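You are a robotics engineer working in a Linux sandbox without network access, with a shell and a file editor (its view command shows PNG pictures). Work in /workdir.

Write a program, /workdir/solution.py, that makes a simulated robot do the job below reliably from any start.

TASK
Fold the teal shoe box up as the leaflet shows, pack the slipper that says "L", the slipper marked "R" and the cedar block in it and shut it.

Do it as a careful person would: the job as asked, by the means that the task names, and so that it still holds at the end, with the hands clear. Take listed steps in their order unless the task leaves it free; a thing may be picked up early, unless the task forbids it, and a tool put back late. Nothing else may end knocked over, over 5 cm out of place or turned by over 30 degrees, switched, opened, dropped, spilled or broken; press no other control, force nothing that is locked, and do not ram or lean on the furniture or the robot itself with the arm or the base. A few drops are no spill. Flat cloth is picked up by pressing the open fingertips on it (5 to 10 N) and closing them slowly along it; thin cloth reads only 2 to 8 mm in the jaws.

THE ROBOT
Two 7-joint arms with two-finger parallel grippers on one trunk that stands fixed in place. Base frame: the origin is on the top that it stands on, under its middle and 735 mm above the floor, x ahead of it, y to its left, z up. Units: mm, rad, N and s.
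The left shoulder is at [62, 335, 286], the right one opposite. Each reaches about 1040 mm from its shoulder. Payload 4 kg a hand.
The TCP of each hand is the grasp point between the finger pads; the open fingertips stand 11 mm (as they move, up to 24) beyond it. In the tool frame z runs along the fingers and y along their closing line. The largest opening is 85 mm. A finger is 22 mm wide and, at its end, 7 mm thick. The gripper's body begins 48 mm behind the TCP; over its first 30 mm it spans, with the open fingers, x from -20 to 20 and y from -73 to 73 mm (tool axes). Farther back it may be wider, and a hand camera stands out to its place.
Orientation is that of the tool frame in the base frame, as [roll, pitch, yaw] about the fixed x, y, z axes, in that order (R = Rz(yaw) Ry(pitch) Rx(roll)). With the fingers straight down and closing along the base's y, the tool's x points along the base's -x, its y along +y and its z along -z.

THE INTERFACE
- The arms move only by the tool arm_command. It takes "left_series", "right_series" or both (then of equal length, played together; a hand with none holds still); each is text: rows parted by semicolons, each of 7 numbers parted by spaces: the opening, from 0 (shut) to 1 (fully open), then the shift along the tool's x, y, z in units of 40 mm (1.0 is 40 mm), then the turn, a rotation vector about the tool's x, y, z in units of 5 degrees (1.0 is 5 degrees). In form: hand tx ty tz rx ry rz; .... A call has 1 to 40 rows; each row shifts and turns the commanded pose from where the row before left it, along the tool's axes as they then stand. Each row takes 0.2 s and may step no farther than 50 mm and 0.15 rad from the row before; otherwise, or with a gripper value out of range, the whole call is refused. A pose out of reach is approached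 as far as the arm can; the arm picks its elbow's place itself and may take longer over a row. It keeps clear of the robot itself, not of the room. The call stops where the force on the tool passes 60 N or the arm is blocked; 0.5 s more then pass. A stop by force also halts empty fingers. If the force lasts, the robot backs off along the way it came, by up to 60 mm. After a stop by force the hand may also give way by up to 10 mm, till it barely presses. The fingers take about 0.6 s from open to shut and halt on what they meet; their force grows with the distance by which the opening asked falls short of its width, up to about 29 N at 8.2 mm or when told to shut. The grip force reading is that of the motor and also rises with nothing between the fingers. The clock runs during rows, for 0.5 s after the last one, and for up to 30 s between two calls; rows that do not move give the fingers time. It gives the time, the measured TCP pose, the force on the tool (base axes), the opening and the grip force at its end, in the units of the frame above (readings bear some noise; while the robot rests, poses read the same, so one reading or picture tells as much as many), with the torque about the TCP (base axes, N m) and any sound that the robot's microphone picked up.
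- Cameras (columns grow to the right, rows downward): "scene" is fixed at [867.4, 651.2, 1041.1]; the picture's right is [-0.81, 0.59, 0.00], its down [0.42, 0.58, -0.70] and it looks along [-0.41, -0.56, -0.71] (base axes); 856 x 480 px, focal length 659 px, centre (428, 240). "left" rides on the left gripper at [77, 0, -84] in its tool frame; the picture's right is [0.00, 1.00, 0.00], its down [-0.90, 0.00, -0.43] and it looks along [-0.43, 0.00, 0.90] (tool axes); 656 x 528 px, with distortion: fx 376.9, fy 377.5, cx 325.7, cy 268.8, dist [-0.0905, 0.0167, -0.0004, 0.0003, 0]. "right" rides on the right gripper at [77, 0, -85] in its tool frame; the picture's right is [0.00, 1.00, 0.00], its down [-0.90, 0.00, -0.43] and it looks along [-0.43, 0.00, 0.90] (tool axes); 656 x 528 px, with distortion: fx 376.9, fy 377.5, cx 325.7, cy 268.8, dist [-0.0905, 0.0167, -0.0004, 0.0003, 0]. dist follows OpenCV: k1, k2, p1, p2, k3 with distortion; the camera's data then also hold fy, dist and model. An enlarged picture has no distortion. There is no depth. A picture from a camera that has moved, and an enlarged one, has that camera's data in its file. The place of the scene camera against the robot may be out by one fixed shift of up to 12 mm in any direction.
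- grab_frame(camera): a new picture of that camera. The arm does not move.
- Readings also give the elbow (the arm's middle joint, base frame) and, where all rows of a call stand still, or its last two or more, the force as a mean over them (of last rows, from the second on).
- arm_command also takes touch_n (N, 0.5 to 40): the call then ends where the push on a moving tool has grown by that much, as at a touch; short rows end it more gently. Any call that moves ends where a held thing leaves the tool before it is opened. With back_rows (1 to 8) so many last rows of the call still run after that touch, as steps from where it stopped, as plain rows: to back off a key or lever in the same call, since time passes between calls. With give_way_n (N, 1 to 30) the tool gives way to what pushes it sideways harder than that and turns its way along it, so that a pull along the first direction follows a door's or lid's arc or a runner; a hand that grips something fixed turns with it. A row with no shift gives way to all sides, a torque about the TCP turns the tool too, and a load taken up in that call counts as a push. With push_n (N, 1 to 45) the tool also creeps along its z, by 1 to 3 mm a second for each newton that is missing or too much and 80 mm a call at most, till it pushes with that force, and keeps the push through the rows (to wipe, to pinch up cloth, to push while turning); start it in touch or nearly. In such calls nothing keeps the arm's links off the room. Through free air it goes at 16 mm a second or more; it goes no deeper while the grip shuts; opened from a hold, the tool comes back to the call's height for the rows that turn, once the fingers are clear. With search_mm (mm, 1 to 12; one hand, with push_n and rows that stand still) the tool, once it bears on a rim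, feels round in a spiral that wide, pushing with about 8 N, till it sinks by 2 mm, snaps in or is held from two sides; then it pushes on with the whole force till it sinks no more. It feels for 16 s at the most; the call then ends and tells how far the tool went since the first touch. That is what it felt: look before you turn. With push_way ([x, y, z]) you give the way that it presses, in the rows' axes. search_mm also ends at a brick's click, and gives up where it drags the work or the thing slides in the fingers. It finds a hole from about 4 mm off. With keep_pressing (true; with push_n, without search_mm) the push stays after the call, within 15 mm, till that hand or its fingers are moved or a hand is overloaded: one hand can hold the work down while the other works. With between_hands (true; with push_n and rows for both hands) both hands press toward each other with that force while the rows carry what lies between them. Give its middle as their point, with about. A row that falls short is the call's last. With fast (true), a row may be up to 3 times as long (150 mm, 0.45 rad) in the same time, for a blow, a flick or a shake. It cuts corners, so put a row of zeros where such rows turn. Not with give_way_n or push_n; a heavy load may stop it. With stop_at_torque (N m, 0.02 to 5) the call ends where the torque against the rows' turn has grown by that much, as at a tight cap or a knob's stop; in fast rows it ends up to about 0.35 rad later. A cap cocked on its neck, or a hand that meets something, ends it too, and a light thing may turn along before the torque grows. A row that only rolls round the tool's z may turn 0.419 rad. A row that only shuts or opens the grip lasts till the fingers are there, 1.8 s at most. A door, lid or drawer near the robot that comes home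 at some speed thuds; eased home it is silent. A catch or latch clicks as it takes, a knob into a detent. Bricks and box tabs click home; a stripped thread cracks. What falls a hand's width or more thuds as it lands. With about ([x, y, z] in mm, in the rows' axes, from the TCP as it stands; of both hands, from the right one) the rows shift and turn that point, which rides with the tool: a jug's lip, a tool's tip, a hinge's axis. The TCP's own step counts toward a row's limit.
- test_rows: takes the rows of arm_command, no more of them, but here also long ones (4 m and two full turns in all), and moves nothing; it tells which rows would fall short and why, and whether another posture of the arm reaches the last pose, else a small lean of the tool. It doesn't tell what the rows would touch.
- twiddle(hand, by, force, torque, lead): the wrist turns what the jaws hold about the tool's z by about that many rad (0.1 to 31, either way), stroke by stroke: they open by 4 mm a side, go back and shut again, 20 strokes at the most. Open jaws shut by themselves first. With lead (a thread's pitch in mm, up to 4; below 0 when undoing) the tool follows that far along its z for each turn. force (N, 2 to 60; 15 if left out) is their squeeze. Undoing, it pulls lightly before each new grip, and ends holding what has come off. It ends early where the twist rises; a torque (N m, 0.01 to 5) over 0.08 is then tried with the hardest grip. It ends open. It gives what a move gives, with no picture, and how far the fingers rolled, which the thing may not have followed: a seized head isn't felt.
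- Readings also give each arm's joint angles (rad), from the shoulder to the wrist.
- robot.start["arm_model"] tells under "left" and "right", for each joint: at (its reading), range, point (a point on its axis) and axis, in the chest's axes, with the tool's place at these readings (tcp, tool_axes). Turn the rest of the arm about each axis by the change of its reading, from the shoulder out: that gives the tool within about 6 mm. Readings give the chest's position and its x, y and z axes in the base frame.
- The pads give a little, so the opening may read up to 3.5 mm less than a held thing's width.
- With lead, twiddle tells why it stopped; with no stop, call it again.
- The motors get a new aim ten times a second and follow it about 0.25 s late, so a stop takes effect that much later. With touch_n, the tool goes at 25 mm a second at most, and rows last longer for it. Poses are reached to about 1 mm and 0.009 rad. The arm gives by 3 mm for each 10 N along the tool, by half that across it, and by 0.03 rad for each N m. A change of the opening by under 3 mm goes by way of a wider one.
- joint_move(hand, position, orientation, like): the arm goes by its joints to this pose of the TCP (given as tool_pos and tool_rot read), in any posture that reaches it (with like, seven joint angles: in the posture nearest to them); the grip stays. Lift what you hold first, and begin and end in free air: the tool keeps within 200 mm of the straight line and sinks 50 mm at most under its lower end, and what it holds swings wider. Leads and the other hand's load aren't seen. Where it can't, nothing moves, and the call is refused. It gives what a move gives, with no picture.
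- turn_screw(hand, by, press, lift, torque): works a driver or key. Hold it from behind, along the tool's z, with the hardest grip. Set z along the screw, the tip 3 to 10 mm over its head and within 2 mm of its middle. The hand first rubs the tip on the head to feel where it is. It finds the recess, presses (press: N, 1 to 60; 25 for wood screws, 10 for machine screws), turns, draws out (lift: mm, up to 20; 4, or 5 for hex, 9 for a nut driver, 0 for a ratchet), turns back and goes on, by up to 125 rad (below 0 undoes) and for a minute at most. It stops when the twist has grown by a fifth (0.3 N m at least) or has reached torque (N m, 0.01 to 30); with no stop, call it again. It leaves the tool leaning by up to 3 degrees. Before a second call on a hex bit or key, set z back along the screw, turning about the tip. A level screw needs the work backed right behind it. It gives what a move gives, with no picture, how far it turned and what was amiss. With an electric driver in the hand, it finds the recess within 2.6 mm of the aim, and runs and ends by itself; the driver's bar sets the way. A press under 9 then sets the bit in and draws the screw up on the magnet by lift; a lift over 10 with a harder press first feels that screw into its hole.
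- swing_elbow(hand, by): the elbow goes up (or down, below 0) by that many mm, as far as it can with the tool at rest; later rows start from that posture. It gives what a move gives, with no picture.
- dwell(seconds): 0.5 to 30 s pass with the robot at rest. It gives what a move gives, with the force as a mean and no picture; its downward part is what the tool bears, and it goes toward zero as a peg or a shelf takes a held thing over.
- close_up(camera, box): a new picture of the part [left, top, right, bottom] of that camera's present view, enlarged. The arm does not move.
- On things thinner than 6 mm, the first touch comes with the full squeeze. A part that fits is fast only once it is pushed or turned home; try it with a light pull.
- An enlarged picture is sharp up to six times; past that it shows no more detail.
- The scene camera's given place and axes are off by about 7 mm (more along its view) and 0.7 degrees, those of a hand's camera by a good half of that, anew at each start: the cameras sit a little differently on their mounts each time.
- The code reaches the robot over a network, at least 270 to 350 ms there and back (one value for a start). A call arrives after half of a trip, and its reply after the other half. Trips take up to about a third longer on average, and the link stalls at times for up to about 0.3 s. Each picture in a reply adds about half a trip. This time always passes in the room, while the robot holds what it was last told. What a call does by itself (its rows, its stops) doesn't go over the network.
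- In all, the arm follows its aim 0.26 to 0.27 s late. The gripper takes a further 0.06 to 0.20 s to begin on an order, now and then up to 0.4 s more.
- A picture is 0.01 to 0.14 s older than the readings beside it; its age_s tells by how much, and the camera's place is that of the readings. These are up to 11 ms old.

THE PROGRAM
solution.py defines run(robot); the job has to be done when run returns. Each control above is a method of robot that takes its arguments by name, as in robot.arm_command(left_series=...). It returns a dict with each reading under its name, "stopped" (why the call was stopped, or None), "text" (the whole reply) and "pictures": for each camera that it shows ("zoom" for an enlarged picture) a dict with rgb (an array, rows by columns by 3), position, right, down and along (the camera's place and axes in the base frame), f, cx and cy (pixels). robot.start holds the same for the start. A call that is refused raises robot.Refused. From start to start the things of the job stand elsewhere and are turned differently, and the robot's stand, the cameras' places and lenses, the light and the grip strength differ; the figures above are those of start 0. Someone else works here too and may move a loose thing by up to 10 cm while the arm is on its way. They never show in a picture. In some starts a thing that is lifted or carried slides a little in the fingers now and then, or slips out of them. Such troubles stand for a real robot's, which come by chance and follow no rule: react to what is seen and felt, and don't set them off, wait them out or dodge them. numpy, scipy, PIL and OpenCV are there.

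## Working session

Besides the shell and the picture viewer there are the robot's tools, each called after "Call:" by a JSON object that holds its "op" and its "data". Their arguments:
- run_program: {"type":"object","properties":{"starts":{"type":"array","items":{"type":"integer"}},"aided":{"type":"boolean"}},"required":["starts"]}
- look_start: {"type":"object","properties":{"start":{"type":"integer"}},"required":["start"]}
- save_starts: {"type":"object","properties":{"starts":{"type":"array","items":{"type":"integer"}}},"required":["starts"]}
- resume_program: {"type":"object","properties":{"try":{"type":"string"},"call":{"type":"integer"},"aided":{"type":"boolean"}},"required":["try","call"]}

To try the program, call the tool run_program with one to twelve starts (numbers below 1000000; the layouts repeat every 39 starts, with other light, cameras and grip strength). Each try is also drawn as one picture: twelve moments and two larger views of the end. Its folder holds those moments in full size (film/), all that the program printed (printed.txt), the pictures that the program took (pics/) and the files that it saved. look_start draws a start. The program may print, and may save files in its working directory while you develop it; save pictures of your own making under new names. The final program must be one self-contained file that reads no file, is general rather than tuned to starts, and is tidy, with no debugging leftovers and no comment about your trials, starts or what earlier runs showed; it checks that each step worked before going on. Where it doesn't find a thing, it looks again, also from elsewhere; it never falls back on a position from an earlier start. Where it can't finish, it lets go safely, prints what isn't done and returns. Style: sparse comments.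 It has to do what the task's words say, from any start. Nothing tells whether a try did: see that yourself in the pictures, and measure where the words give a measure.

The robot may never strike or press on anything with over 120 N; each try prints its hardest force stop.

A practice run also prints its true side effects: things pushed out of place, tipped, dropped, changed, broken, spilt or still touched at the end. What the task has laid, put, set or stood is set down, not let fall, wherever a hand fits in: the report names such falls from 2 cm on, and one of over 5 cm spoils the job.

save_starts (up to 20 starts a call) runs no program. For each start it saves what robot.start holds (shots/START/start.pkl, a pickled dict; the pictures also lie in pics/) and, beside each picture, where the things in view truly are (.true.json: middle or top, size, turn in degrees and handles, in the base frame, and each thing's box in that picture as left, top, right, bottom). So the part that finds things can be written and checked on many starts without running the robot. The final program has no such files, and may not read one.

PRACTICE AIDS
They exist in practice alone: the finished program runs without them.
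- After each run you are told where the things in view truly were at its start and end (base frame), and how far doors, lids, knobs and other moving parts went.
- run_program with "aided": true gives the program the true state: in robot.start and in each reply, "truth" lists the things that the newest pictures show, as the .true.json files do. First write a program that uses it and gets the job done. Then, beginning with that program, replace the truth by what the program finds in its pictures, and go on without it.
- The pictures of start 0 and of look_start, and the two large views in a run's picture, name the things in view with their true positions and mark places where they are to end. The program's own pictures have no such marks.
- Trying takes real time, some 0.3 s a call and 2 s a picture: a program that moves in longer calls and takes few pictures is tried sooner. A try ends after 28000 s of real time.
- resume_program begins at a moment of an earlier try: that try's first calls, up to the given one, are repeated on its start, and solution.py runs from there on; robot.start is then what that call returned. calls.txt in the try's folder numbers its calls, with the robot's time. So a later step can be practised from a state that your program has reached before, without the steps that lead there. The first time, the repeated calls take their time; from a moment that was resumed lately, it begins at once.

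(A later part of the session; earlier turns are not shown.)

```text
truly, parts that move: teal shoe box right front ear turns from 90 (shut) to 0 (open) degrees: -0 at the start, -78.8 to 167.4 on the way, 89.6 at the end; teal shoe box right outer wall turns from 90 (shut) to 0 (open) degrees: 0 at the start, 0 to 90.3 on the way, 89.6 at the end; teal shoe box front wall turns from 90 (shut) to 0 (open) degrees: 0 at the start, 0 to 162.2 on the way, 88.9 at the end; teal shoe box right wall top turns from 90 (shut) to 0 (open) degrees: 0 at the start, 0 to 156.2 on the way, 94.8 at the end; teal shoe box right inner wall turns from 90 (shut) to 0 (open) degrees: 0 at the start, 0 to 98.9 on the way, 84.9 at the end; teal shoe box right back ear turns from 90 (shut) to 0 (open) degrees: 0 at the start, 0 to 170.4 on the way, 89.6 at the end; teal shoe box back wall turns from 90 (shut) to 0 (open) degrees: -0 at the start, -0.3 to 91.8 on the way, 87.3 at the end; teal shoe box left front ear turns from 90 (shut) to 0 (open) degrees: -0 at the start, -78.8 to 166.6 on the way, 89.6 at the end
cedar block: it slipped out of the fingers
cedar block: it is not between the fingers
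cedar block: it is not between the fingers
The box is folded, packed and shut.

start 225: the program ran to its end; ended at 846 s after 369 calls; force stops 0; side effects: none; picture: runs/077_start225/film.png
truly, at the start (base frame, mm): teal shoe box middle [354.0, -176.0, 2.0], turned 118.0 degrees; slipper middle [421.0, 284.0, 25.0], turned -88.0 degrees; teal shoe box inside top [351.0, -178.0, 3.0], turned 118.0 degrees; slipper middle [327.0, 283.0, 25.0], turned -91.0 degrees; cedar block middle [376.0, 148.0, 17.0], turned -175.0 degrees; white work board middle [375.0, 238.0, 4.0], turned -179.0 degrees; teal shoe box front wall middle [452.0, -125.0, 2.0], turned to 0.0 degrees (shut 90.0, open 0.0); teal shoe box left front ear middle [516.0, -248.0, 2.0], turned to -0.0 degrees (shut 90.0, open 0.0); teal shoe box right front ear middle [386.0, -2.0, 2.0], turned to -0.0 degrees (shut 90.0, open 0.0); teal shoe box left outer wall middle [422.0, -304.0, 2.0], turned to 0.0 degrees (shut 90.0, open 0.0); teal shoe box right outer wall middle [287.0, -48.0, 2.0], turned to 0.0 degrees (shut 90.0, open 0.0); teal shoe box left wall top middle [441.0, -340.0, 2.0], turned to 0.0 degrees (shut 90.0, open 0.0); teal shoe box back wall middle [257.0, -228.0, 2.0], turned to -0.0 degrees (shut 90.0, open 0.0); teal shoe box right wall top middle [268.0, -13.0, 2.0], turned to 0.0 degrees (shut 90.0, open 0.0); teal shoe box left inner wall middle [459.0, -374.0, 2.0], turned to 0.0 degrees (shut 90.0, open 0.0); teal shoe box left back ear middle [323.0, -350.0, 2.0], turned to 0.0 degrees (shut 90.0, open 0.0)
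truly, at the end (base frame, mm): teal shoe box left wall top middle [331.0, -197.0, 74.0], turned to 94.8 degrees (shut 90.0, open 0.0); teal shoe box right wall top middle [327.0, 13.0, 74.0], turned to 94.8 degrees (shut 90.0, open 0.0); teal shoe box left lid wing middle [328.0, -189.0, 44.0], turned to 89.2 degrees (shut 90.0, open 0.0); teal shoe box right lid wing middle [325.0, 6.0, 44.0], turned to 89.2 degrees (shut 90.0, open 0.0); teal shoe box left front ear middle [371.0, -196.0, 37.0], turned to 89.6 degrees (shut 90.0, open 0.0); teal shoe box right front ear middle [368.0, 14.0, 37.0], turned to 89.6 degrees (shut 90.0, open 0.0); teal shoe box left outer wall middle [331.0, -200.0, 38.0], turned to 89.6 degrees (shut 90.0, open 0.0); teal shoe box right outer wall middle [327.0, 17.0, 38.0], turned to 89.6 degrees (shut 90.0, open 0.0); teal shoe box left inner wall middle [331.0, -193.0, 38.0], turned to 84.7 degrees (shut 90.0, open 0.0); teal shoe box right inner wall middle [327.0, 10.0, 38.0], turned to 84.7 degrees (shut 90.0, open 0.0); teal shoe box lid middle [326.0, -92.0, 72.0], turned to 93.0 degrees (shut 90.0, open 0.0); teal shoe box front wall middle [403.0, -90.0, 38.0], turned to 89.3 degrees (shut 90.0, open 0.0); teal shoe box tuck flap middle [399.0, -90.0, 37.0], turned to 86.5 degrees (shut 90.0, open 0.0); teal shoe box back wall middle [254.0, -93.0, 38.0], turned to 88.8 degrees (shut 90.0, open 0.0); white work board middle [375.0, 238.0, 4.0], turned -179.0 degrees
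truly, parts that move: teal shoe box front wall turns from 90 (shut) to 0 (open) degrees: 0 at the start, 0 to 161.9 on the way, 89.3 at the end; teal shoe box left front ear turns from 90 (shut) to 0 (open) degrees: -0 at the start, -78.8 to 168 on the way, 89.6 at the end; teal shoe box right front ear turns from 90 (shut) to 0 (open) degrees: -0 at the start, -78.8 to 167.5 on the way, 89.6 at the end; teal shoe box left outer wall turns from 90 (shut) to 0 (open) degrees: 0 at the start, 0 to 90.3 on the way, 89.6 at the end; teal shoe box right outer wall turns from 90 (shut) to 0 (open) degrees: 0 at the start, 0 to 90.2 on the way, 89.6 at the end; teal shoe box left wall top turns from 90 (shut) to 0 (open) degrees: 0 at the start, 0 to 156 on the way, 94.8 at the end; teal shoe box back wall turns from 90 (shut) to 0 (open) degrees: -0 at the start, -0.3 to 91.4 on the way, 88.8 at the end; teal shoe box right wall top turns from 90 (shut) to 0 (open) degrees: 0 at the start, 0 to 156.1 on the way, 94.8 at the end
cedar block: it slipped out of the fingers
The box is folded, packed and shut.
```

View /workdir/runs/077_start213/film.png

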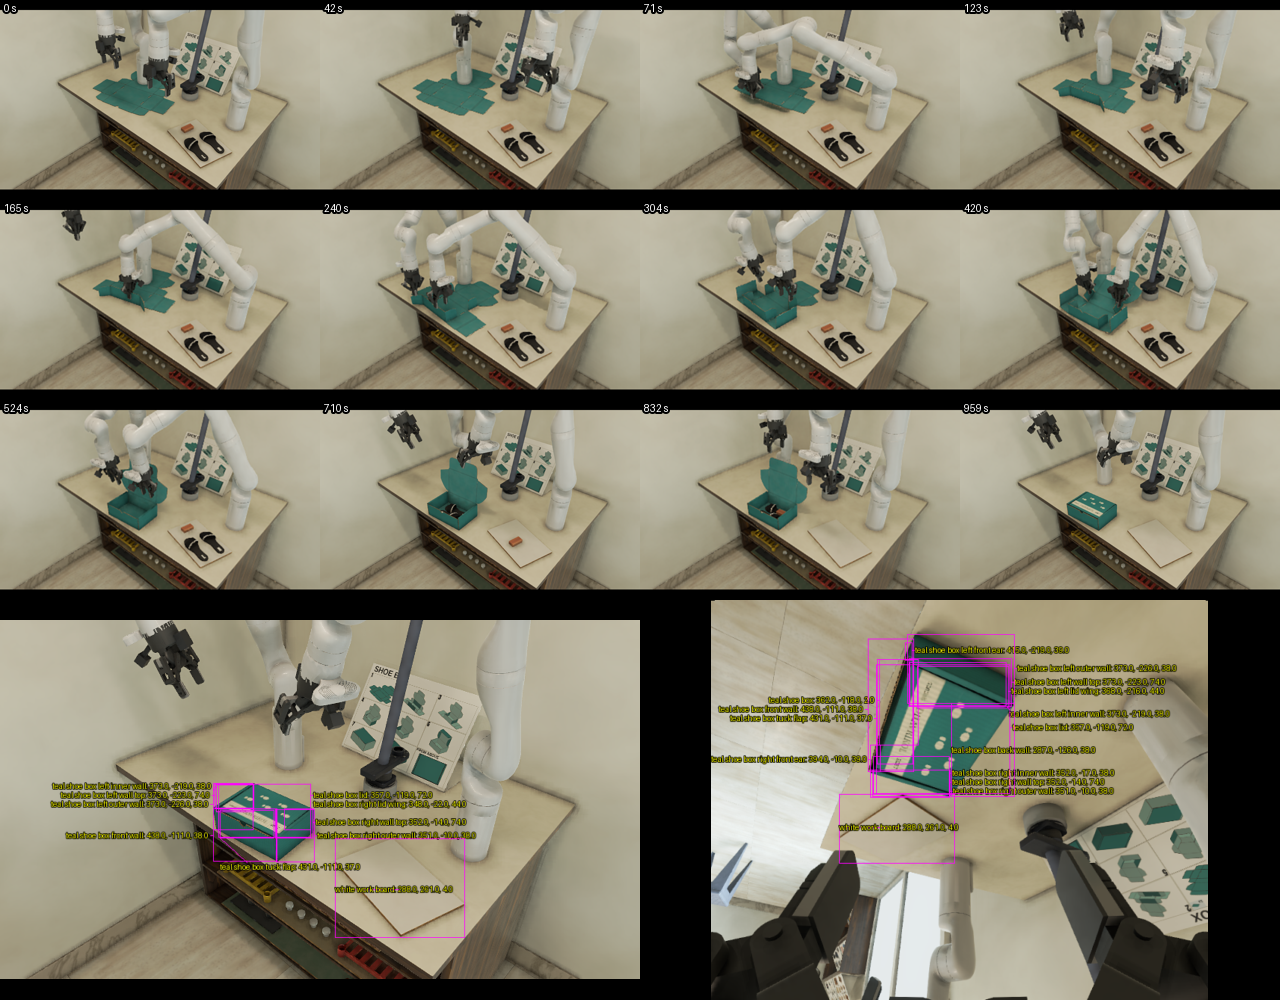

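```bash
cd /workdir && cat mont.py; for s in 209 213 217 224 225; do echo == $s; ls runs/077_start$s/pics/*.png | xargs -n1 basename | tail -22 | tr '\n' ' '; echo; done
```

```text
import sys,cv2,numpy as np,glob,os
cols=int(sys.argv[1]); w=int(sys.argv[2]); fs=sys.argv[3:]
ims=[cv2.imread(f) for f in fs]
ims=[cv2.resize(i,(w,int(w*i.shape[0]/i.shape[1])),interpolation=cv2.INTER_AREA) for i in ims]
h=max(i.shape[0] for i in ims)
ims=[np.pad(i,((0,h-i.shape[0]),(0,0),(0,0))) for i in ims]
for i,f in zip(ims,fs): cv2.putText(i,os.path.basename(f)[:-4],(4,18),0,0.6,(0,0,255),2)
while len(ims)%cols: ims.append(ims[0]*0)
cv2.imwrite('/tmp/m.png',np.vstack([np.hstack(ims[i:i+cols]) for i in range(0,len(ims),cols)]))
== 209
271_right.png 273_left.png 277_left.png 280_left.png 286_left.png 287_right.png 289_left.png 293_left.png 296_left.png 302_left.png 303_right.png 305_left.png 314_left.png 315_right.png 317_left.png 318_right.png 332_left.png 333_right.png 335_left.png 336_right.png 375_left.png 376_right.png 
== 213
352_left.png 360_left.png 361_right.png 363_left.png 367_right.png 370_left.png 372_left.png 376_left.png 385_left.png 386_right.png 390_left.png 393_right.png 395_right.png 397_left.png 403_right.png 404_left.png 417_left.png 418_right.png 420_left.png 421_right.png 460_left.png 461_right.png 
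== 217
334_left.png 340_left.png 343_left.png 346_left.png 352_left.png 353_right.png 356_left.png 359_left.png 362_left.png 368_left.png 369_right.png 375_left.png 376_right.png 389_left.png 390_right.png 394_left.png 402_left.png 403_right.png 408_left.png 409_right.png 448_left.png 449_right.png 
== 224
348_right.png 351_left.png 354_right.png 357_left.png 359_left.png 371_left.png 372_right.png 374_left.png 377_right.png 380_left.png 382_left.png 385_right.png 386_left.png 399_left.png 400_right.png 402_left.png 411_left.png 412_right.png 414_left.png 415_right.png 454_left.png 455_right.png 
== 225
319_left.png 320_right.png 322_left.png 325_right.png 327_right.png 329_left.png 335_right.png 338_right.png 344_left.png 345_right.png 348_left.png 351_right.png 353_right.png 355_left.png 358_right.png 359_left.png 373_left.png 374_right.png 376_left.png 377_right.png 417_left.png 418_right.png 
```

```bash
cd /workdir && cat > inside.py <<'EOF'
import sys,glob,cv2,numpy as np,os
run=sys.argv[1]
def crop(f,size=210):
    im=cv2.imread(f); hsv=cv2.cvtColor(im,cv2.COLOR_BGR2HSV)
    m=((hsv[...,0]>70)&(hsv[...,0]<100)&(hsv[...,1]>80)).astype(np.uint8)
    m=cv2.morphologyEx(m,cv2.MORPH_OPEN,np.ones((5,5)))
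    n,l,st,c=cv2.connectedComponentsWithStats(cv2.dilate(m,np.ones((15,15))))
    k=1+st[1:,4].argmax(); x,y,w,h=st[k,:4]; r=max(w,h)//2; cx,cy=x+w//2,y+h//2
    im=np.pad(im,((400,400),(400,400),(0,0)))[400+cy-r:400+cy+r,400+cx-r:400+cx+r]
    im=(255*(im/255.)**0.6).astype(np.uint8)
    return cv2.resize(im,(size,size),interpolation=cv2.INTER_AREA)
rows=[]
for d in sorted(glob.glob(f'runs/{run}_*')):
    fs=sorted(f for f in glob.glob(d+'/pics/*.png') if 'scene' not in f)
    t=np.hstack([crop(fs[-4]),crop(fs[-3]),crop(fs[-2])]); cv2.putText(t,d.split('start')[1],(4,18),0,0.6,(0,0,255),2); rows.append(t)
while len(rows)%2: rows.append(rows[0]*0)
cv2.imwrite('/tmp/inside.png',np.vstack([np.hstack(rows[i:i+2]) for i in range(0,len(rows),2)]))
EOF
python3 inside.py 077
```

```text
(no output)
```

View /tmp/inside.png

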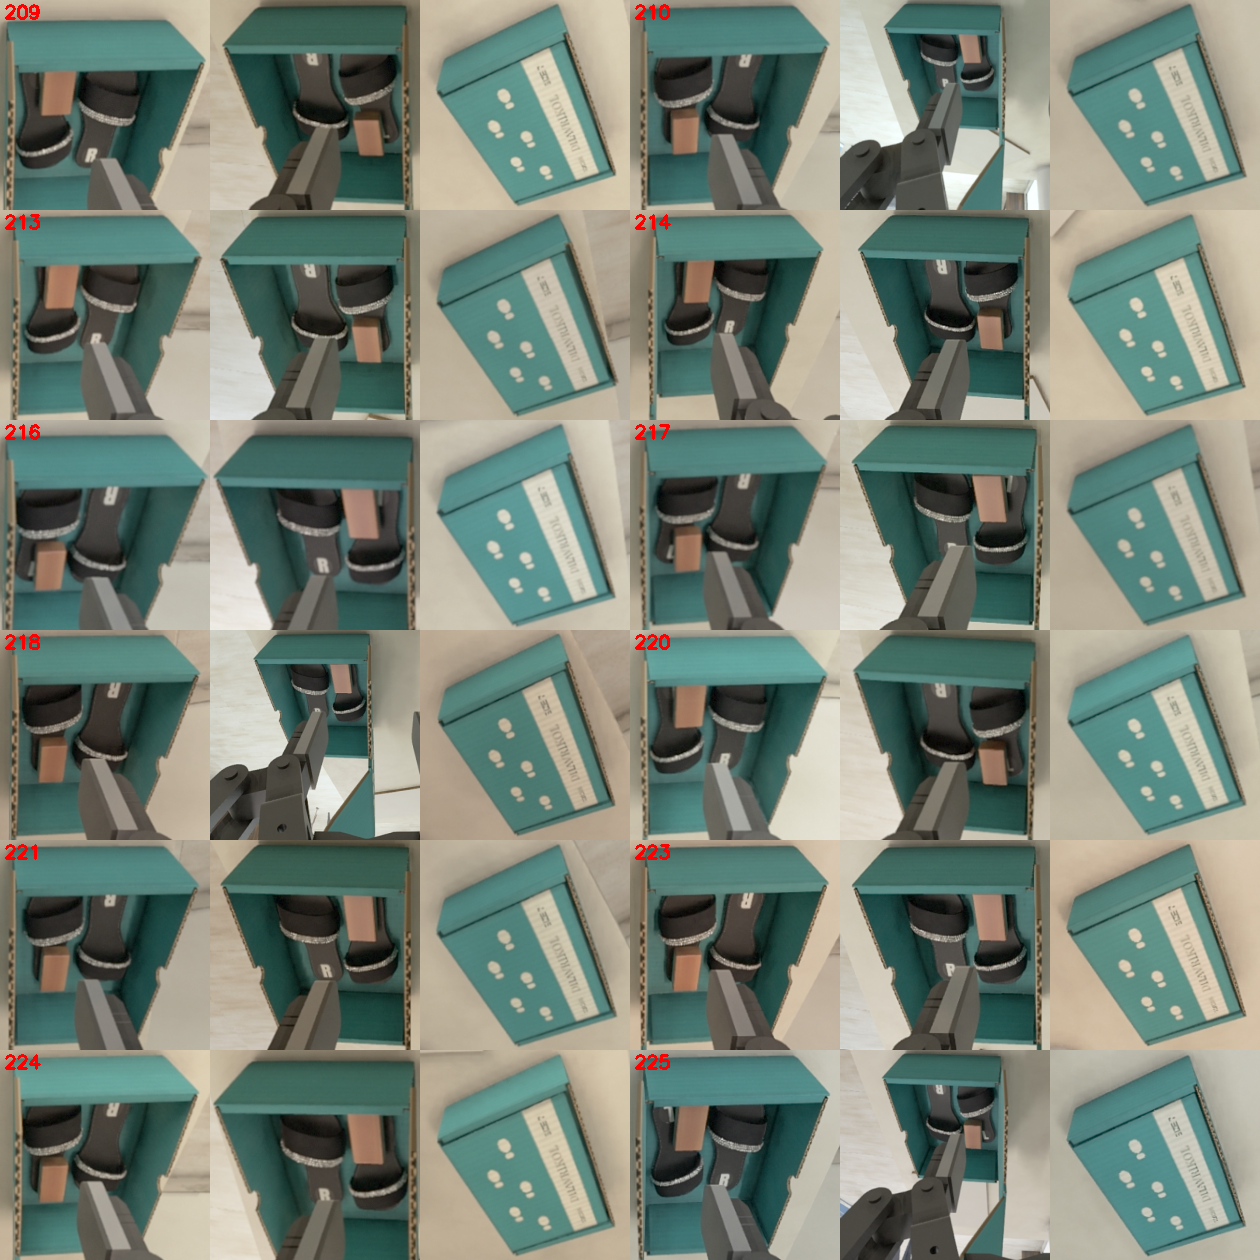

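```bash
cd /workdir && ls runs/077_start217/pics/*.png | xargs -n1 basename | awk -F_ '$1>255 && $1<345' | tr '\n' ' '; echo; ls runs/077_start224/pics/*.png | xargs -n1 basename | awk -F_ '$1>285 && $1<390' | tr '\n' ' '; echo; sed -n '225,275p' runs/077_start217/calls.txt | cut -c1-150
```

```text
269_left.png 270_right.png 272_left.png 274_right.png 277_left.png 280_left.png 290_left.png 291_right.png 292_scene.png 294_left.png 297_left.png 306_left.png 307_right.png 308_scene.png 310_left.png 312_left.png 315_left.png 324_left.png 325_right.png 327_left.png 329_left.png 332_right.png 334_left.png 340_left.png 343_left.png 
287_left.png 290_left.png 299_left.png 300_right.png 302_left.png 305_right.png 308_left.png 310_left.png 315_left.png 322_left.png 323_right.png 325_left.png 328_right.png 331_left.png 334_left.png 339_right.png 347_left.png 348_right.png 351_left.png 354_right.png 357_left.png 359_left.png 371_left.png 372_right.png 374_left.png 377_right.png 380_left.png 382_left.png 385_right.png 386_left.png 
225 535.9 s arm_command
226 537.9 s arm_command
227 541.0 s arm_command
228 542.2 s joint_move
229 543.5 s joint_move
230 543.9 s grab_frame
231 544.6 s grab_frame
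232 547.1 s arm_command
233 547.6 s grab_frame
234 548.2 s grab_frame
235 552.4 s arm_command
236 557.5 s arm_command
237 558.0 s grab_frame
238 560.0 s arm_command
239 562.9 s arm_command
240 563.3 s grab_frame
241 565.5 s arm_command
242 566.9 s arm_command
243 569.0 s arm_command
244 571.8 s arm_command
245 573.1 s arm_command
246 574.4 s arm_command
247 579.4 s arm_command
248 580.6 s joint_move
249 581.0 s grab_frame
250 581.6 s grab_frame
251 582.3 s grab_frame
252 586.0 s arm_command
253 586.3 s grab_frame
254 590.9 s arm_command
255 593.4 s arm_command
256 593.8 s grab_frame
257 596.0 s arm_command
258 598.5 s arm_command
259 599.7 s arm_command
260 602.2 s arm_command
261 603.5 s arm_command
262 604.9 s arm_command
263 608.7 s arm_command
264 609.9 s joint_move
265 610.3 s grab_frame
266 610.9 s grab_frame
267 611.6 s grab_frame
268 615.4 s arm_command
269 615.8 s grab_frame
270 620.6 s arm_command
271 621.0 s grab_frame
272 623.0 s arm_command
273 625.2 s arm_command
274 625.7 s grab_frame
275 627.8 s arm_command
```

```bash
cd /workdir && a=runs/077_start217/pics; b=runs/077_start224/pics; python3 mont.py 4 330 $a/277_left.png $a/280_left.png $a/294_left.png $a/297_left.png $a/310_left.png $a/312_left.png $a/315_left.png $a/324_left.png $b/310_left.png $b/315_left.png $b/325_left.png $b/331_left.png $b/334_left.png $b/339_right.png $b/357_left.png $b/359_left.png; grep -v "arm_command$\|grab_frame$\|joint_move$" runs/077_start224/calls.txt | tail
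```

```text
(no output)
```

View /tmp/m.png

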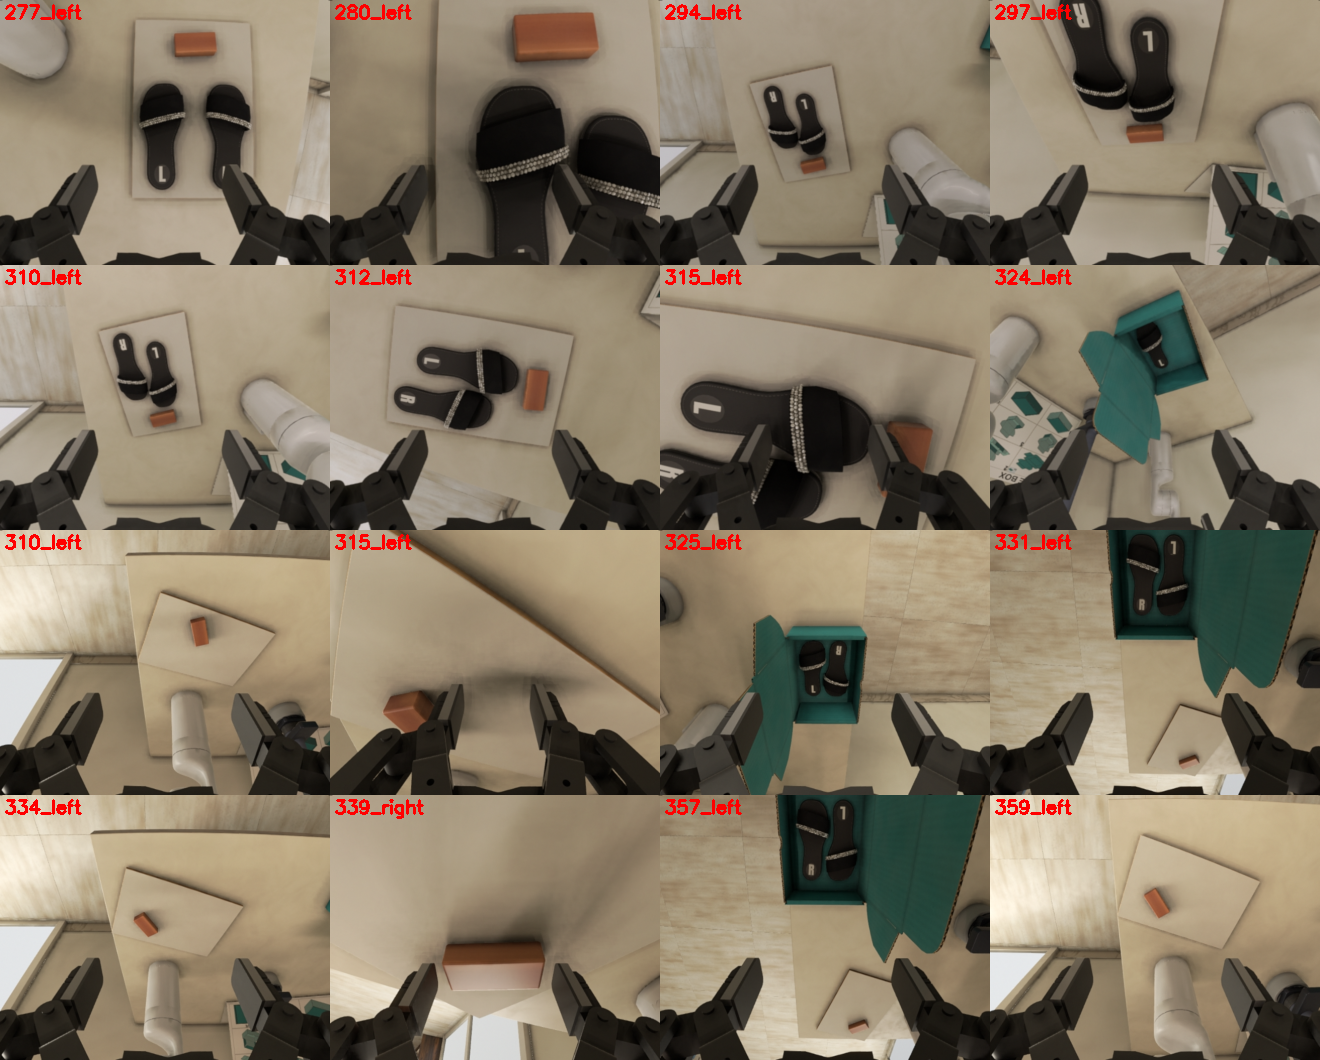

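Call:
{"op": "run_program", "data": {"starts": [227,228,230,232,4017,5190,6325,7451,8583,9717,20864,31997]}}

```text
start 227: the program ran to its end; ended at 818 s after 358 calls; force stops 0; side effects: none; picture: runs/078_start227/film.png
truly, at the start (base frame, mm): teal shoe box middle [300.0, 171.0, 2.0], turned 91.0 degrees; slipper middle [180.0, 558.0, 25.0], turned 16.0 degrees; teal shoe box inside top [296.0, 171.0, 3.0], turned 91.0 degrees; slipper middle [204.0, 468.0, 25.0], turned 13.0 degrees; cedar block middle [322.0, 548.0, 17.0], turned -71.0 degrees; teal shoe box left front ear middle [412.0, 35.0, 2.0], turned to -0.0 degrees (shut 90.0, open 0.0); teal shoe box left outer wall middle [303.0, 26.0, 2.0], turned to 0.0 degrees (shut 90.0, open 0.0); teal shoe box left wall top middle [304.0, -14.0, 2.0], turned to 0.0 degrees (shut 90.0, open 0.0); teal shoe box left inner wall middle [305.0, -53.0, 2.0], turned to 0.0 degrees (shut 90.0, open 0.0); teal shoe box front wall middle [411.0, 173.0, 2.0], turned to 0.0 degrees (shut 90.0, open 0.0); teal shoe box left back ear middle [194.0, 30.0, 2.0], turned to 0.0 degrees (shut 90.0, open 0.0); teal shoe box back wall middle [190.0, 169.0, 2.0], turned to -0.0 degrees (shut 90.0, open 0.0); white work board middle [235.0, 524.0, 4.0], turned -75.0 degrees; teal shoe box right inner wall middle [296.0, 395.0, 2.0], turned to 0.0 degrees (shut 90.0, open 0.0); teal shoe box left lid wing middle [82.0, 42.0, 2.0], turned to 0.0 degrees (shut 90.0, open 0.0); teal shoe box right front ear middle [407.0, 312.0, 2.0], turned to -0.0 degrees (shut 90.0, open 0.0)
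truly, at the end (base frame, mm): teal shoe box right wall top middle [321.0, 43.0, 74.0], turned to 94.8 degrees (shut 90.0, open 0.0); teal shoe box right lid wing middle [318.0, 35.0, 44.0], turned to 89.2 degrees (shut 90.0, open 0.0); teal shoe box right front ear middle [362.0, 47.0, 37.0], turned to 89.6 degrees (shut 90.0, open 0.0); teal shoe box right outer wall middle [321.0, 46.0, 38.0], turned to 89.6 degrees (shut 90.0, open 0.0); teal shoe box right inner wall middle [321.0, 39.0, 38.0], turned to 84.7 degrees (shut 90.0, open 0.0); teal shoe box lid middle [326.0, -62.0, 72.0], turned to 94.3 degrees (shut 90.0, open 0.0); teal shoe box left wall top middle [340.0, -166.0, 74.0], turned to 94.7 degrees (shut 90.0, open 0.0); teal shoe box front wall middle [405.0, -55.0, 38.0], turned to 89.2 degrees (shut 90.0, open 0.0); teal shoe box tuck flap middle [399.0, -56.0, 37.0], turned to 85.0 degrees (shut 90.0, open 0.0); teal shoe box left lid wing middle [335.0, -159.0, 44.0], turned to 89.1 degrees (shut 90.0, open 0.0); teal shoe box left inner wall middle [339.0, -163.0, 38.0], turned to 84.8 degrees (shut 90.0, open 0.0); teal shoe box left outer wall middle [340.0, -170.0, 38.0], turned to 89.6 degrees (shut 90.0, open 0.0); teal shoe box left front ear middle [380.0, -163.0, 37.0], turned to 89.6 degrees (shut 90.0, open 0.0); teal shoe box back wall middle [255.0, -68.0, 38.0], turned to 87.5 degrees (shut 90.0, open 0.0)
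truly, parts that move: teal shoe box left front ear turns from 90 (shut) to 0 (open) degrees: -0 at the start, -78.8 to 167.2 on the way, 89.6 at the end; teal shoe box left outer wall turns from 90 (shut) to 0 (open) degrees: 0 at the start, -0.1 to 90.2 on the way, 89.6 at the end; teal shoe box left wall top turns from 90 (shut) to 0 (open) degrees: 0 at the start, 0 to 155.7 on the way, 94.7 at the end; teal shoe box left inner wall turns from 90 (shut) to 0 (open) degrees: 0 at the start, 0 to 107.7 on the way, 84.8 at the end; teal shoe box front wall turns from 90 (shut) to 0 (open) degrees: 0 at the start, 0 to 162.4 on the way, 89.2 at the end; teal shoe box left back ear turns from 90 (shut) to 0 (open) degrees: 0 at the start, 0 to 169.6 on the way, 89.6 at the end; teal shoe box back wall turns from 90 (shut) to 0 (open) degrees: -0 at the start, -0.4 to 90.6 on the way, 87.5 at the end; teal shoe box right inner wall turns from 90 (shut) to 0 (open) degrees: 0 at the start, 0 to 99.4 on the way, 84.7 at the end
The box is folded, packed and shut.

start 228: the program ran to its end; ended at 829 s after 363 calls; force stops 0; side effects: none; picture: runs/078_start228/film.png
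truly, at the start (base frame, mm): teal shoe box middle [270.0, 160.0, 2.0], turned 104.0 degrees; slipper middle [219.0, 648.0, 25.0], turned -73.0 degrees; teal shoe box inside top [266.0, 159.0, 3.0], turned 104.0 degrees; slipper middle [129.0, 623.0, 25.0], turned -76.0 degrees; cedar block middle [211.0, 505.0, 17.0], turned -160.0 degrees; teal shoe box left front ear middle [409.0, 52.0, 2.0], turned to -0.0 degrees (shut 90.0, open 0.0); teal shoe box left outer wall middle [305.0, 20.0, 2.0], turned to 0.0 degrees (shut 90.0, open 0.0); teal shoe box left wall top middle [314.0, -19.0, 2.0], turned to 0.0 degrees (shut 90.0, open 0.0); teal shoe box left inner wall middle [324.0, -57.0, 2.0], turned to 0.0 degrees (shut 90.0, open 0.0); teal shoe box front wall middle [377.0, 187.0, 2.0], turned to 0.0 degrees (shut 90.0, open 0.0); teal shoe box left back ear middle [197.0, -1.0, 2.0], turned to 0.0 degrees (shut 90.0, open 0.0); white work board middle [186.0, 592.0, 4.0], turned -164.0 degrees; teal shoe box back wall middle [162.0, 134.0, 2.0], turned to -0.0 degrees (shut 90.0, open 0.0); teal shoe box left lid wing middle [85.0, -14.0, 2.0], turned to 0.0 degrees (shut 90.0, open 0.0); teal shoe box right front ear middle [342.0, 321.0, 2.0], turned to -0.0 degrees (shut 90.0, open 0.0); teal shoe box right outer wall middle [235.0, 301.0, 2.0], turned to 0.0 degrees (shut 90.0, open 0.0)
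truly, at the end (base frame, mm): teal shoe box right wall top middle [324.0, 42.0, 74.0], turned to 94.8 degrees (shut 90.0, open 0.0); teal shoe box right lid wing middle [320.0, 34.0, 44.0], turned to 89.2 degrees (shut 90.0, open 0.0); teal shoe box right front ear middle [364.0, 45.0, 37.0], turned to 89.6 degrees (shut 90.0, open 0.0); teal shoe box right outer wall middle [323.0, 46.0, 38.0], turned to 89.6 degrees (shut 90.0, open 0.0); teal shoe box right inner wall middle [324.0, 39.0, 38.0], turned to 84.7 degrees (shut 90.0, open 0.0); teal shoe box lid middle [327.0, -63.0, 72.0], turned to 94.0 degrees (shut 90.0, open 0.0); teal shoe box left wall top middle [339.0, -167.0, 74.0], turned to 94.8 degrees (shut 90.0, open 0.0); teal shoe box front wall middle [406.0, -57.0, 38.0], turned to 89.4 degrees (shut 90.0, open 0.0); teal shoe box tuck flap middle [401.0, -57.0, 37.0], turned to 85.4 degrees (shut 90.0, open 0.0); teal shoe box left lid wing middle [335.0, -160.0, 44.0], turned to 89.2 degrees (shut 90.0, open 0.0); teal shoe box left inner wall middle [339.0, -164.0, 38.0], turned to 84.7 degrees (shut 90.0, open 0.0); teal shoe box left outer wall middle [340.0, -171.0, 38.0], turned to 89.6 degrees (shut 90.0, open 0.0); teal shoe box left front ear middle [380.0, -164.0, 37.0], turned to 89.6 degrees (shut 90.0, open 0.0); teal shoe box back wall middle [256.0, -68.0, 38.0], turned to 87.8 degrees (shut 90.0, open 0.0)
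truly, parts that move: teal shoe box left front ear turns from 90 (shut) to 0 (open) degrees: -0 at the start, -78.8 to 166.1 on the way, 89.6 at the end; teal shoe box left outer wall turns from 90 (shut) to 0 (open) degrees: 0 at the start, -0.1 to 90 on the way, 89.6 at the end; teal shoe box left wall top turns from 90 (shut) to 0 (open) degrees: 0 at the start, 0 to 155.6 on the way, 94.8 at the end; teal shoe box left inner wall turns from 90 (shut) to 0 (open) degrees: 0 at the start, 0 to 109.7 on the way, 84.7 at the end; teal shoe box front wall turns from 90 (shut) to 0 (open) degrees: 0 at the start, 0 to 162.3 on the way, 89.4 at the end; teal shoe box left back ear turns from 90 (shut) to 0 (open) degrees: 0 at the start, 0 to 169.4 on the way, 89.6 at the end; teal shoe box back wall turns from 90 (shut) to 0 (open) degrees: -0 at the start, -0.3 to 91 on the way, 87.8 at the end; teal shoe box left lid wing turns from 90 (shut) to 0 (open) degrees: 0 at the start, -0.1 to 93.3 on the way, 89.2 at the end
cedar block: it is not between the fingers
The box is folded, packed and shut.

start 230: the program ran to its end; ended at 870 s after 377 calls; force stops 0; side effects: none; picture: runs/078_start230/film.png
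truly, at the start (base frame, mm): teal shoe box middle [329.0, -294.0, 2.0], turned 69.0 degrees; slipper middle [355.0, 163.0, 25.0], turned -146.0 degrees; teal shoe box inside top [325.0, -292.0, 3.0], turned 69.0 degrees; slipper middle [303.0, 241.0, 25.0], turned -149.0 degrees; cedar block middle [216.0, 128.0, 17.0], turned 127.0 degrees; teal shoe box right inner wall middle [411.0, -85.0, 2.0], turned to 0.0 degrees (shut 90.0, open 0.0); white work board middle [291.0, 177.0, 4.0], turned 123.0 degrees; teal shoe box right wall top middle [397.0, -122.0, 2.0], turned to 0.0 degrees (shut 90.0, open 0.0); teal shoe box front wall middle [432.0, -334.0, 2.0], turned to 0.0 degrees (shut 90.0, open 0.0); teal shoe box right outer wall middle [382.0, -159.0, 2.0], turned to 0.0 degrees (shut 90.0, open 0.0); teal shoe box left front ear middle [380.0, -463.0, 2.0], turned to -0.0 degrees (shut 90.0, open 0.0); teal shoe box right front ear middle [482.0, -205.0, 2.0], turned to -0.0 degrees (shut 90.0, open 0.0); teal shoe box right back ear middle [278.0, -125.0, 2.0], turned to 0.0 degrees (shut 90.0, open 0.0); teal shoe box left outer wall middle [276.0, -429.0, 2.0], turned to 0.0 degrees (shut 90.0, open 0.0); teal shoe box left wall top middle [261.0, -466.0, 2.0], turned to 0.0 degrees (shut 90.0, open 0.0); teal shoe box right lid wing middle [169.0, -97.0, 2.0], turned to 0.0 degrees (shut 90.0, open 0.0)
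truly, at the end (base frame, mm): teal shoe box left wall top middle [343.0, -225.0, 74.0], turned to 94.8 degrees (shut 90.0, open 0.0); teal shoe box right wall top middle [324.0, -15.0, 74.0], turned to 94.8 degrees (shut 90.0, open 0.0); teal shoe box left lid wing middle [338.0, -217.0, 44.0], turned to 89.2 degrees (shut 90.0, open 0.0); teal shoe box right lid wing middle [320.0, -23.0, 44.0], turned to 88.3 degrees (shut 90.0, open 0.0); teal shoe box left front ear middle [383.0, -221.0, 37.0], turned to 89.6 degrees (shut 90.0, open 0.0); teal shoe box right front ear middle [364.0, -12.0, 37.0], turned to 89.6 degrees (shut 90.0, open 0.0); teal shoe box left outer wall middle [343.0, -228.0, 38.0], turned to 89.6 degrees (shut 90.0, open 0.0); teal shoe box right outer wall middle [323.0, -12.0, 38.0], turned to 89.7 degrees (shut 90.0, open 0.0); teal shoe box left inner wall middle [343.0, -221.0, 38.0], turned to 84.7 degrees (shut 90.0, open 0.0); teal shoe box right inner wall middle [324.0, -19.0, 38.0], turned to 85.5 degrees (shut 90.0, open 0.0); teal shoe box lid middle [329.0, -120.0, 72.0], turned to 94.4 degrees (shut 90.0, open 0.0); teal shoe box front wall middle [407.0, -113.0, 38.0], turned to 89.4 degrees (shut 90.0, open 0.0); teal shoe box tuck flap middle [402.0, -114.0, 37.0], turned to 84.9 degrees (shut 90.0, open 0.0); teal shoe box back wall middle [258.0, -127.0, 38.0], turned to 87.4 degrees (shut 90.0, open 0.0); white work board middle [291.0, 177.0, 4.0], turned 123.0 degrees
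truly, parts that move: teal shoe box right inner wall turns from 90 (shut) to 0 (open) degrees: 0 at the start, 0 to 110.4 on the way, 85.5 at the end; teal shoe box right wall top turns from 90 (shut) to 0 (open) degrees: 0 at the start, 0 to 156.2 on the way, 94.8 at the end; teal shoe box front wall turns from 90 (shut) to 0 (open) degrees: 0 at the start, 0 to 162.3 on the way, 89.4 at the end; teal shoe box right outer wall turns from 90 (shut) to 0 (open) degrees: 0 at the start, 0 to 90.3 on the way, 89.7 at the end; teal shoe box left front ear turns from 90 (shut) to 0 (open) degrees: -0 at the start, -78.8 to 167.6 on the way, 89.6 at the end; teal shoe box right front ear turns from 90 (shut) to 0 (open) degrees: -0 at the start, -78.8 to 167.6 on the way, 89.6 at the end; teal shoe box right back ear turns from 90 (shut) to 0 (open) degrees: 0 at the start, 0 to 171.1 on the way, 89.6 at the end; teal shoe box left outer wall turns from 90 (shut) to 0 (open) degrees: 0 at the start, 0 to 90.3 on the way, 89.6 at the end
slipper L: it slipped out of the fingers
The box is folded, packed and shut.

start 232: the program ran to its end; ended at 883 s after 357 calls; force stops 0; side effects: none; picture: runs/078_start232/film.png
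truly, at the start (base frame, mm): teal shoe box middle [321.0, -252.0, 2.0], turned 114.0 degrees; slipper middle [267.0, 330.0, 25.0], turned 14.0 degrees; teal shoe box inside top [317.0, -253.0, 3.0], turned 114.0 degrees; slipper middle [288.0, 239.0, 25.0], turned 11.0 degrees; cedar block middle [409.0, 315.0, 17.0], turned -73.0 degrees; teal shoe box front wall middle [422.0, -207.0, 2.0], turned to 0.0 degrees (shut 90.0, open 0.0); teal shoe box left front ear middle [477.0, -335.0, 2.0], turned to -0.0 degrees (shut 90.0, open 0.0); teal shoe box right front ear middle [365.0, -81.0, 2.0], turned to -0.0 degrees (shut 90.0, open 0.0); teal shoe box left outer wall middle [379.0, -384.0, 2.0], turned to 0.0 degrees (shut 90.0, open 0.0); teal shoe box left wall top middle [395.0, -421.0, 2.0], turned to 0.0 degrees (shut 90.0, open 0.0); white work board middle [322.0, 294.0, 4.0], turned -77.0 degrees; teal shoe box left inner wall middle [411.0, -457.0, 2.0], turned to 0.0 degrees (shut 90.0, open 0.0); teal shoe box right outer wall middle [262.0, -119.0, 2.0], turned to 0.0 degrees (shut 90.0, open 0.0); teal shoe box right wall top middle [246.0, -82.0, 2.0], turned to 0.0 degrees (shut 90.0, open 0.0); teal shoe box back wall middle [219.0, -296.0, 2.0], turned to -0.0 degrees (shut 90.0, open 0.0); teal shoe box left back ear middle [277.0, -423.0, 2.0], turned to 0.0 degrees (shut 90.0, open 0.0)
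truly, at the end (base frame, mm): teal shoe box right wall top middle [313.0, 107.0, 74.0], turned to 94.8 degrees (shut 90.0, open 0.0); teal shoe box left wall top middle [313.0, -104.0, 74.0], turned to 94.8 degrees (shut 90.0, open 0.0); teal shoe box right lid wing middle [308.0, 99.0, 44.0], turned to 89.2 degrees (shut 90.0, open 0.0); teal shoe box left lid wing middle [308.0, -96.0, 44.0], turned to 88.6 degrees (shut 90.0, open 0.0); teal shoe box right front ear middle [354.0, 107.0, 37.0], turned to 89.6 degrees (shut 90.0, open 0.0); teal shoe box left front ear middle [354.0, -104.0, 37.0], turned to 89.6 degrees (shut 90.0, open 0.0); teal shoe box right outer wall middle [313.0, 110.0, 38.0], turned to 89.6 degrees (shut 90.0, open 0.0); teal shoe box left outer wall middle [313.0, -107.0, 38.0], turned to 89.7 degrees (shut 90.0, open 0.0); teal shoe box right inner wall middle [313.0, 103.0, 38.0], turned to 84.7 degrees (shut 90.0, open 0.0); teal shoe box left inner wall middle [313.0, -100.0, 38.0], turned to 85.2 degrees (shut 90.0, open 0.0); teal shoe box lid middle [307.0, 2.0, 72.0], turned to 95.0 degrees (shut 90.0, open 0.0); teal shoe box front wall middle [387.0, 2.0, 38.0], turned to 89.3 degrees (shut 90.0, open 0.0); teal shoe box tuck flap middle [382.0, 2.0, 37.0], turned to 84.2 degrees (shut 90.0, open 0.0); white work board middle [322.0, 294.0, 4.0], turned -77.0 degrees; teal shoe box back wall middle [237.0, 2.0, 38.0], turned to 86.7 degrees (shut 90.0, open 0.0)
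truly, parts that move: teal shoe box front wall turns from 90 (shut) to 0 (open) degrees: 0 at the start, 0 to 162.2 on the way, 89.3 at the end; teal shoe box left front ear turns from 90 (shut) to 0 (open) degrees: -0 at the start, -78.8 to 167.8 on the way, 89.6 at the end; teal shoe box right front ear turns from 90 (shut) to 0 (open) degrees: -0 at the start, -78.8 to 165.7 on the way, 89.6 at the end; teal shoe box left outer wall turns from 90 (shut) to 0 (open) degrees: 0 at the start, 0 to 90 on the way, 89.7 at the end; teal shoe box left wall top turns from 90 (shut) to 0 (open) degrees: 0 at the start, 0 to 155.8 on the way, 94.8 at the end; teal shoe box left inner wall turns from 90 (shut) to 0 (open) degrees: 0 at the start, 0 to 110.5 on the way, 85.2 at the end; teal shoe box right outer wall turns from 90 (shut) to 0 (open) degrees: 0 at the start, 0 to 90.2 on the way, 89.6 at the end; teal shoe box right wall top turns from 90 (shut) to 0 (open) degrees: 0 at the start, 0 to 156 on the way, 94.8 at the end
The box is folded, packed and shut.

start 4017: the program ran to its end; ended at 713 s after 319 calls; force stops 0; side effects: none; picture: runs/078_start4017/film.png
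truly, at the start (base frame, mm): teal shoe box middle [363.0, -275.0, 2.0], turned 98.0 degrees; slipper middle [315.0, 255.0, 25.0], turned -58.0 degrees; teal shoe box inside top [359.0, -276.0, 3.0], turned 98.0 degrees; slipper middle [235.0, 206.0, 25.0], turned -61.0 degrees; cedar block middle [345.0, 115.0, 17.0], turned -145.0 degrees; teal shoe box front wall middle [472.0, -259.0, 2.0], turned to 0.0 degrees (shut 90.0, open 0.0); teal shoe box left front ear middle [491.0, -396.0, 2.0], turned to -0.0 degrees (shut 90.0, open 0.0); teal shoe box right front ear middle [450.0, -122.0, 2.0], turned to -0.0 degrees (shut 90.0, open 0.0); teal shoe box left outer wall middle [384.0, -419.0, 2.0], turned to 0.0 degrees (shut 90.0, open 0.0); teal shoe box right outer wall middle [341.0, -132.0, 2.0], turned to 0.0 degrees (shut 90.0, open 0.0); white work board middle [298.0, 192.0, 4.0], turned -149.0 degrees; teal shoe box left wall top middle [390.0, -458.0, 2.0], turned to 0.0 degrees (shut 90.0, open 0.0); teal shoe box back wall middle [253.0, -291.0, 2.0], turned to -0.0 degrees (shut 90.0, open 0.0); teal shoe box right inner wall middle [330.0, -53.0, 2.0], turned to 0.0 degrees (shut 90.0, open 0.0); teal shoe box right wall top middle [336.0, -92.0, 2.0], turned to 0.0 degrees (shut 90.0, open 0.0); teal shoe box left inner wall middle [395.0, -497.0, 2.0], turned to 0.0 degrees (shut 90.0, open 0.0)
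truly, at the end (base frame, mm): teal shoe box right wall top middle [317.0, -17.0, 74.0], turned to 94.7 degrees (shut 90.0, open 0.0); teal shoe box left wall top middle [334.0, -226.0, 74.0], turned to 94.8 degrees (shut 90.0, open 0.0); teal shoe box right lid wing middle [314.0, -24.0, 44.0], turned to 88.8 degrees (shut 90.0, open 0.0); teal shoe box left lid wing middle [330.0, -219.0, 44.0], turned to 89.2 degrees (shut 90.0, open 0.0); teal shoe box left front ear middle [374.0, -223.0, 37.0], turned to 89.6 degrees (shut 90.0, open 0.0); teal shoe box right front ear middle [357.0, -13.0, 37.0], turned to 89.6 degrees (shut 90.0, open 0.0); teal shoe box right outer wall middle [317.0, -13.0, 38.0], turned to 89.7 degrees (shut 90.0, open 0.0); teal shoe box left outer wall middle [334.0, -230.0, 38.0], turned to 89.6 degrees (shut 90.0, open 0.0); teal shoe box right inner wall middle [317.0, -20.0, 38.0], turned to 85.1 degrees (shut 90.0, open 0.0); teal shoe box left inner wall middle [334.0, -222.0, 38.0], turned to 84.7 degrees (shut 90.0, open 0.0); teal shoe box lid middle [321.0, -122.0, 72.0], turned to 93.9 degrees (shut 90.0, open 0.0); teal shoe box front wall middle [399.0, -115.0, 38.0], turned to 89.8 degrees (shut 90.0, open 0.0); teal shoe box tuck flap middle [395.0, -116.0, 37.0], turned to 85.5 degrees (shut 90.0, open 0.0); teal shoe box back wall middle [250.0, -128.0, 38.0], turned to 87.9 degrees (shut 90.0, open 0.0); white work board middle [298.0, 192.0, 4.0], turned -149.0 degrees
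truly, parts that move: teal shoe box front wall turns from 90 (shut) to 0 (open) degrees: 0 at the start, 0 to 162.1 on the way, 89.8 at the end; teal shoe box left front ear turns from 90 (shut) to 0 (open) degrees: -0 at the start, -78.8 to 167.5 on the way, 89.6 at the end; teal shoe box right front ear turns from 90 (shut) to 0 (open) degrees: -0 at the start, -78.8 to 167.4 on the way, 89.6 at the end; teal shoe box left outer wall turns from 90 (shut) to 0 (open) degrees: 0 at the start, 0 to 90.3 on the way, 89.6 at the end; teal shoe box right outer wall turns from 90 (shut) to 0 (open) degrees: 0 at the start, 0 to 90.2 on the way, 89.7 at the end; teal shoe box left wall top turns from 90 (shut) to 0 (open) degrees: 0 at the start, 0 to 155.7 on the way, 94.8 at the end; teal shoe box back wall turns from 90 (shut) to 0 (open) degrees: -0 at the start, -0.3 to 91 on the way, 87.9 at the end; teal shoe box right inner wall turns from 90 (shut) to 0 (open) degrees: 0 at the start, 0 to 109.4 on the way, 85.1 at the end
The box is folded, packed and shut.

start 5190: the program ran to its end; ended at 809 s after 356 calls; force stops 0; side effects: none; picture: runs/078_start5190/film.png
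truly, at the start (base frame, mm): teal shoe box middle [355.0, -311.0, 2.0], turned 89.0 degrees; slipper middle [284.0, 202.0, 25.0], turned 93.0 degrees; teal shoe box inside top [351.0, -311.0, 3.0], turned 89.0 degrees; slipper middle [377.0, 205.0, 25.0], turned 90.0 degrees; cedar block middle [326.0, 338.0, 17.0], turned 6.0 degrees; teal shoe box right front ear middle [466.0, -174.0, 2.0], turned to -0.0 degrees (shut 90.0, open 0.0); teal shoe box front wall middle [465.0, -313.0, 2.0], turned to 0.0 degrees (shut 90.0, open 0.0); teal shoe box right outer wall middle [357.0, -166.0, 2.0], turned to 0.0 degrees (shut 90.0, open 0.0); teal shoe box right wall top middle [358.0, -126.0, 2.0], turned to 0.0 degrees (shut 90.0, open 0.0); teal shoe box right inner wall middle [359.0, -87.0, 2.0], turned to 0.0 degrees (shut 90.0, open 0.0); white work board middle [329.0, 248.0, 4.0], turned 2.0 degrees; teal shoe box left front ear middle [462.0, -451.0, 2.0], turned to -0.0 degrees (shut 90.0, open 0.0); teal shoe box right back ear middle [248.0, -170.0, 2.0], turned to 0.0 degrees (shut 90.0, open 0.0); teal shoe box back wall middle [244.0, -309.0, 2.0], turned to -0.0 degrees (shut 90.0, open 0.0); teal shoe box left outer wall middle [352.0, -456.0, 2.0], turned to 0.0 degrees (shut 90.0, open 0.0); teal shoe box left wall top middle [352.0, -496.0, 2.0], turned to 0.0 degrees (shut 90.0, open 0.0)
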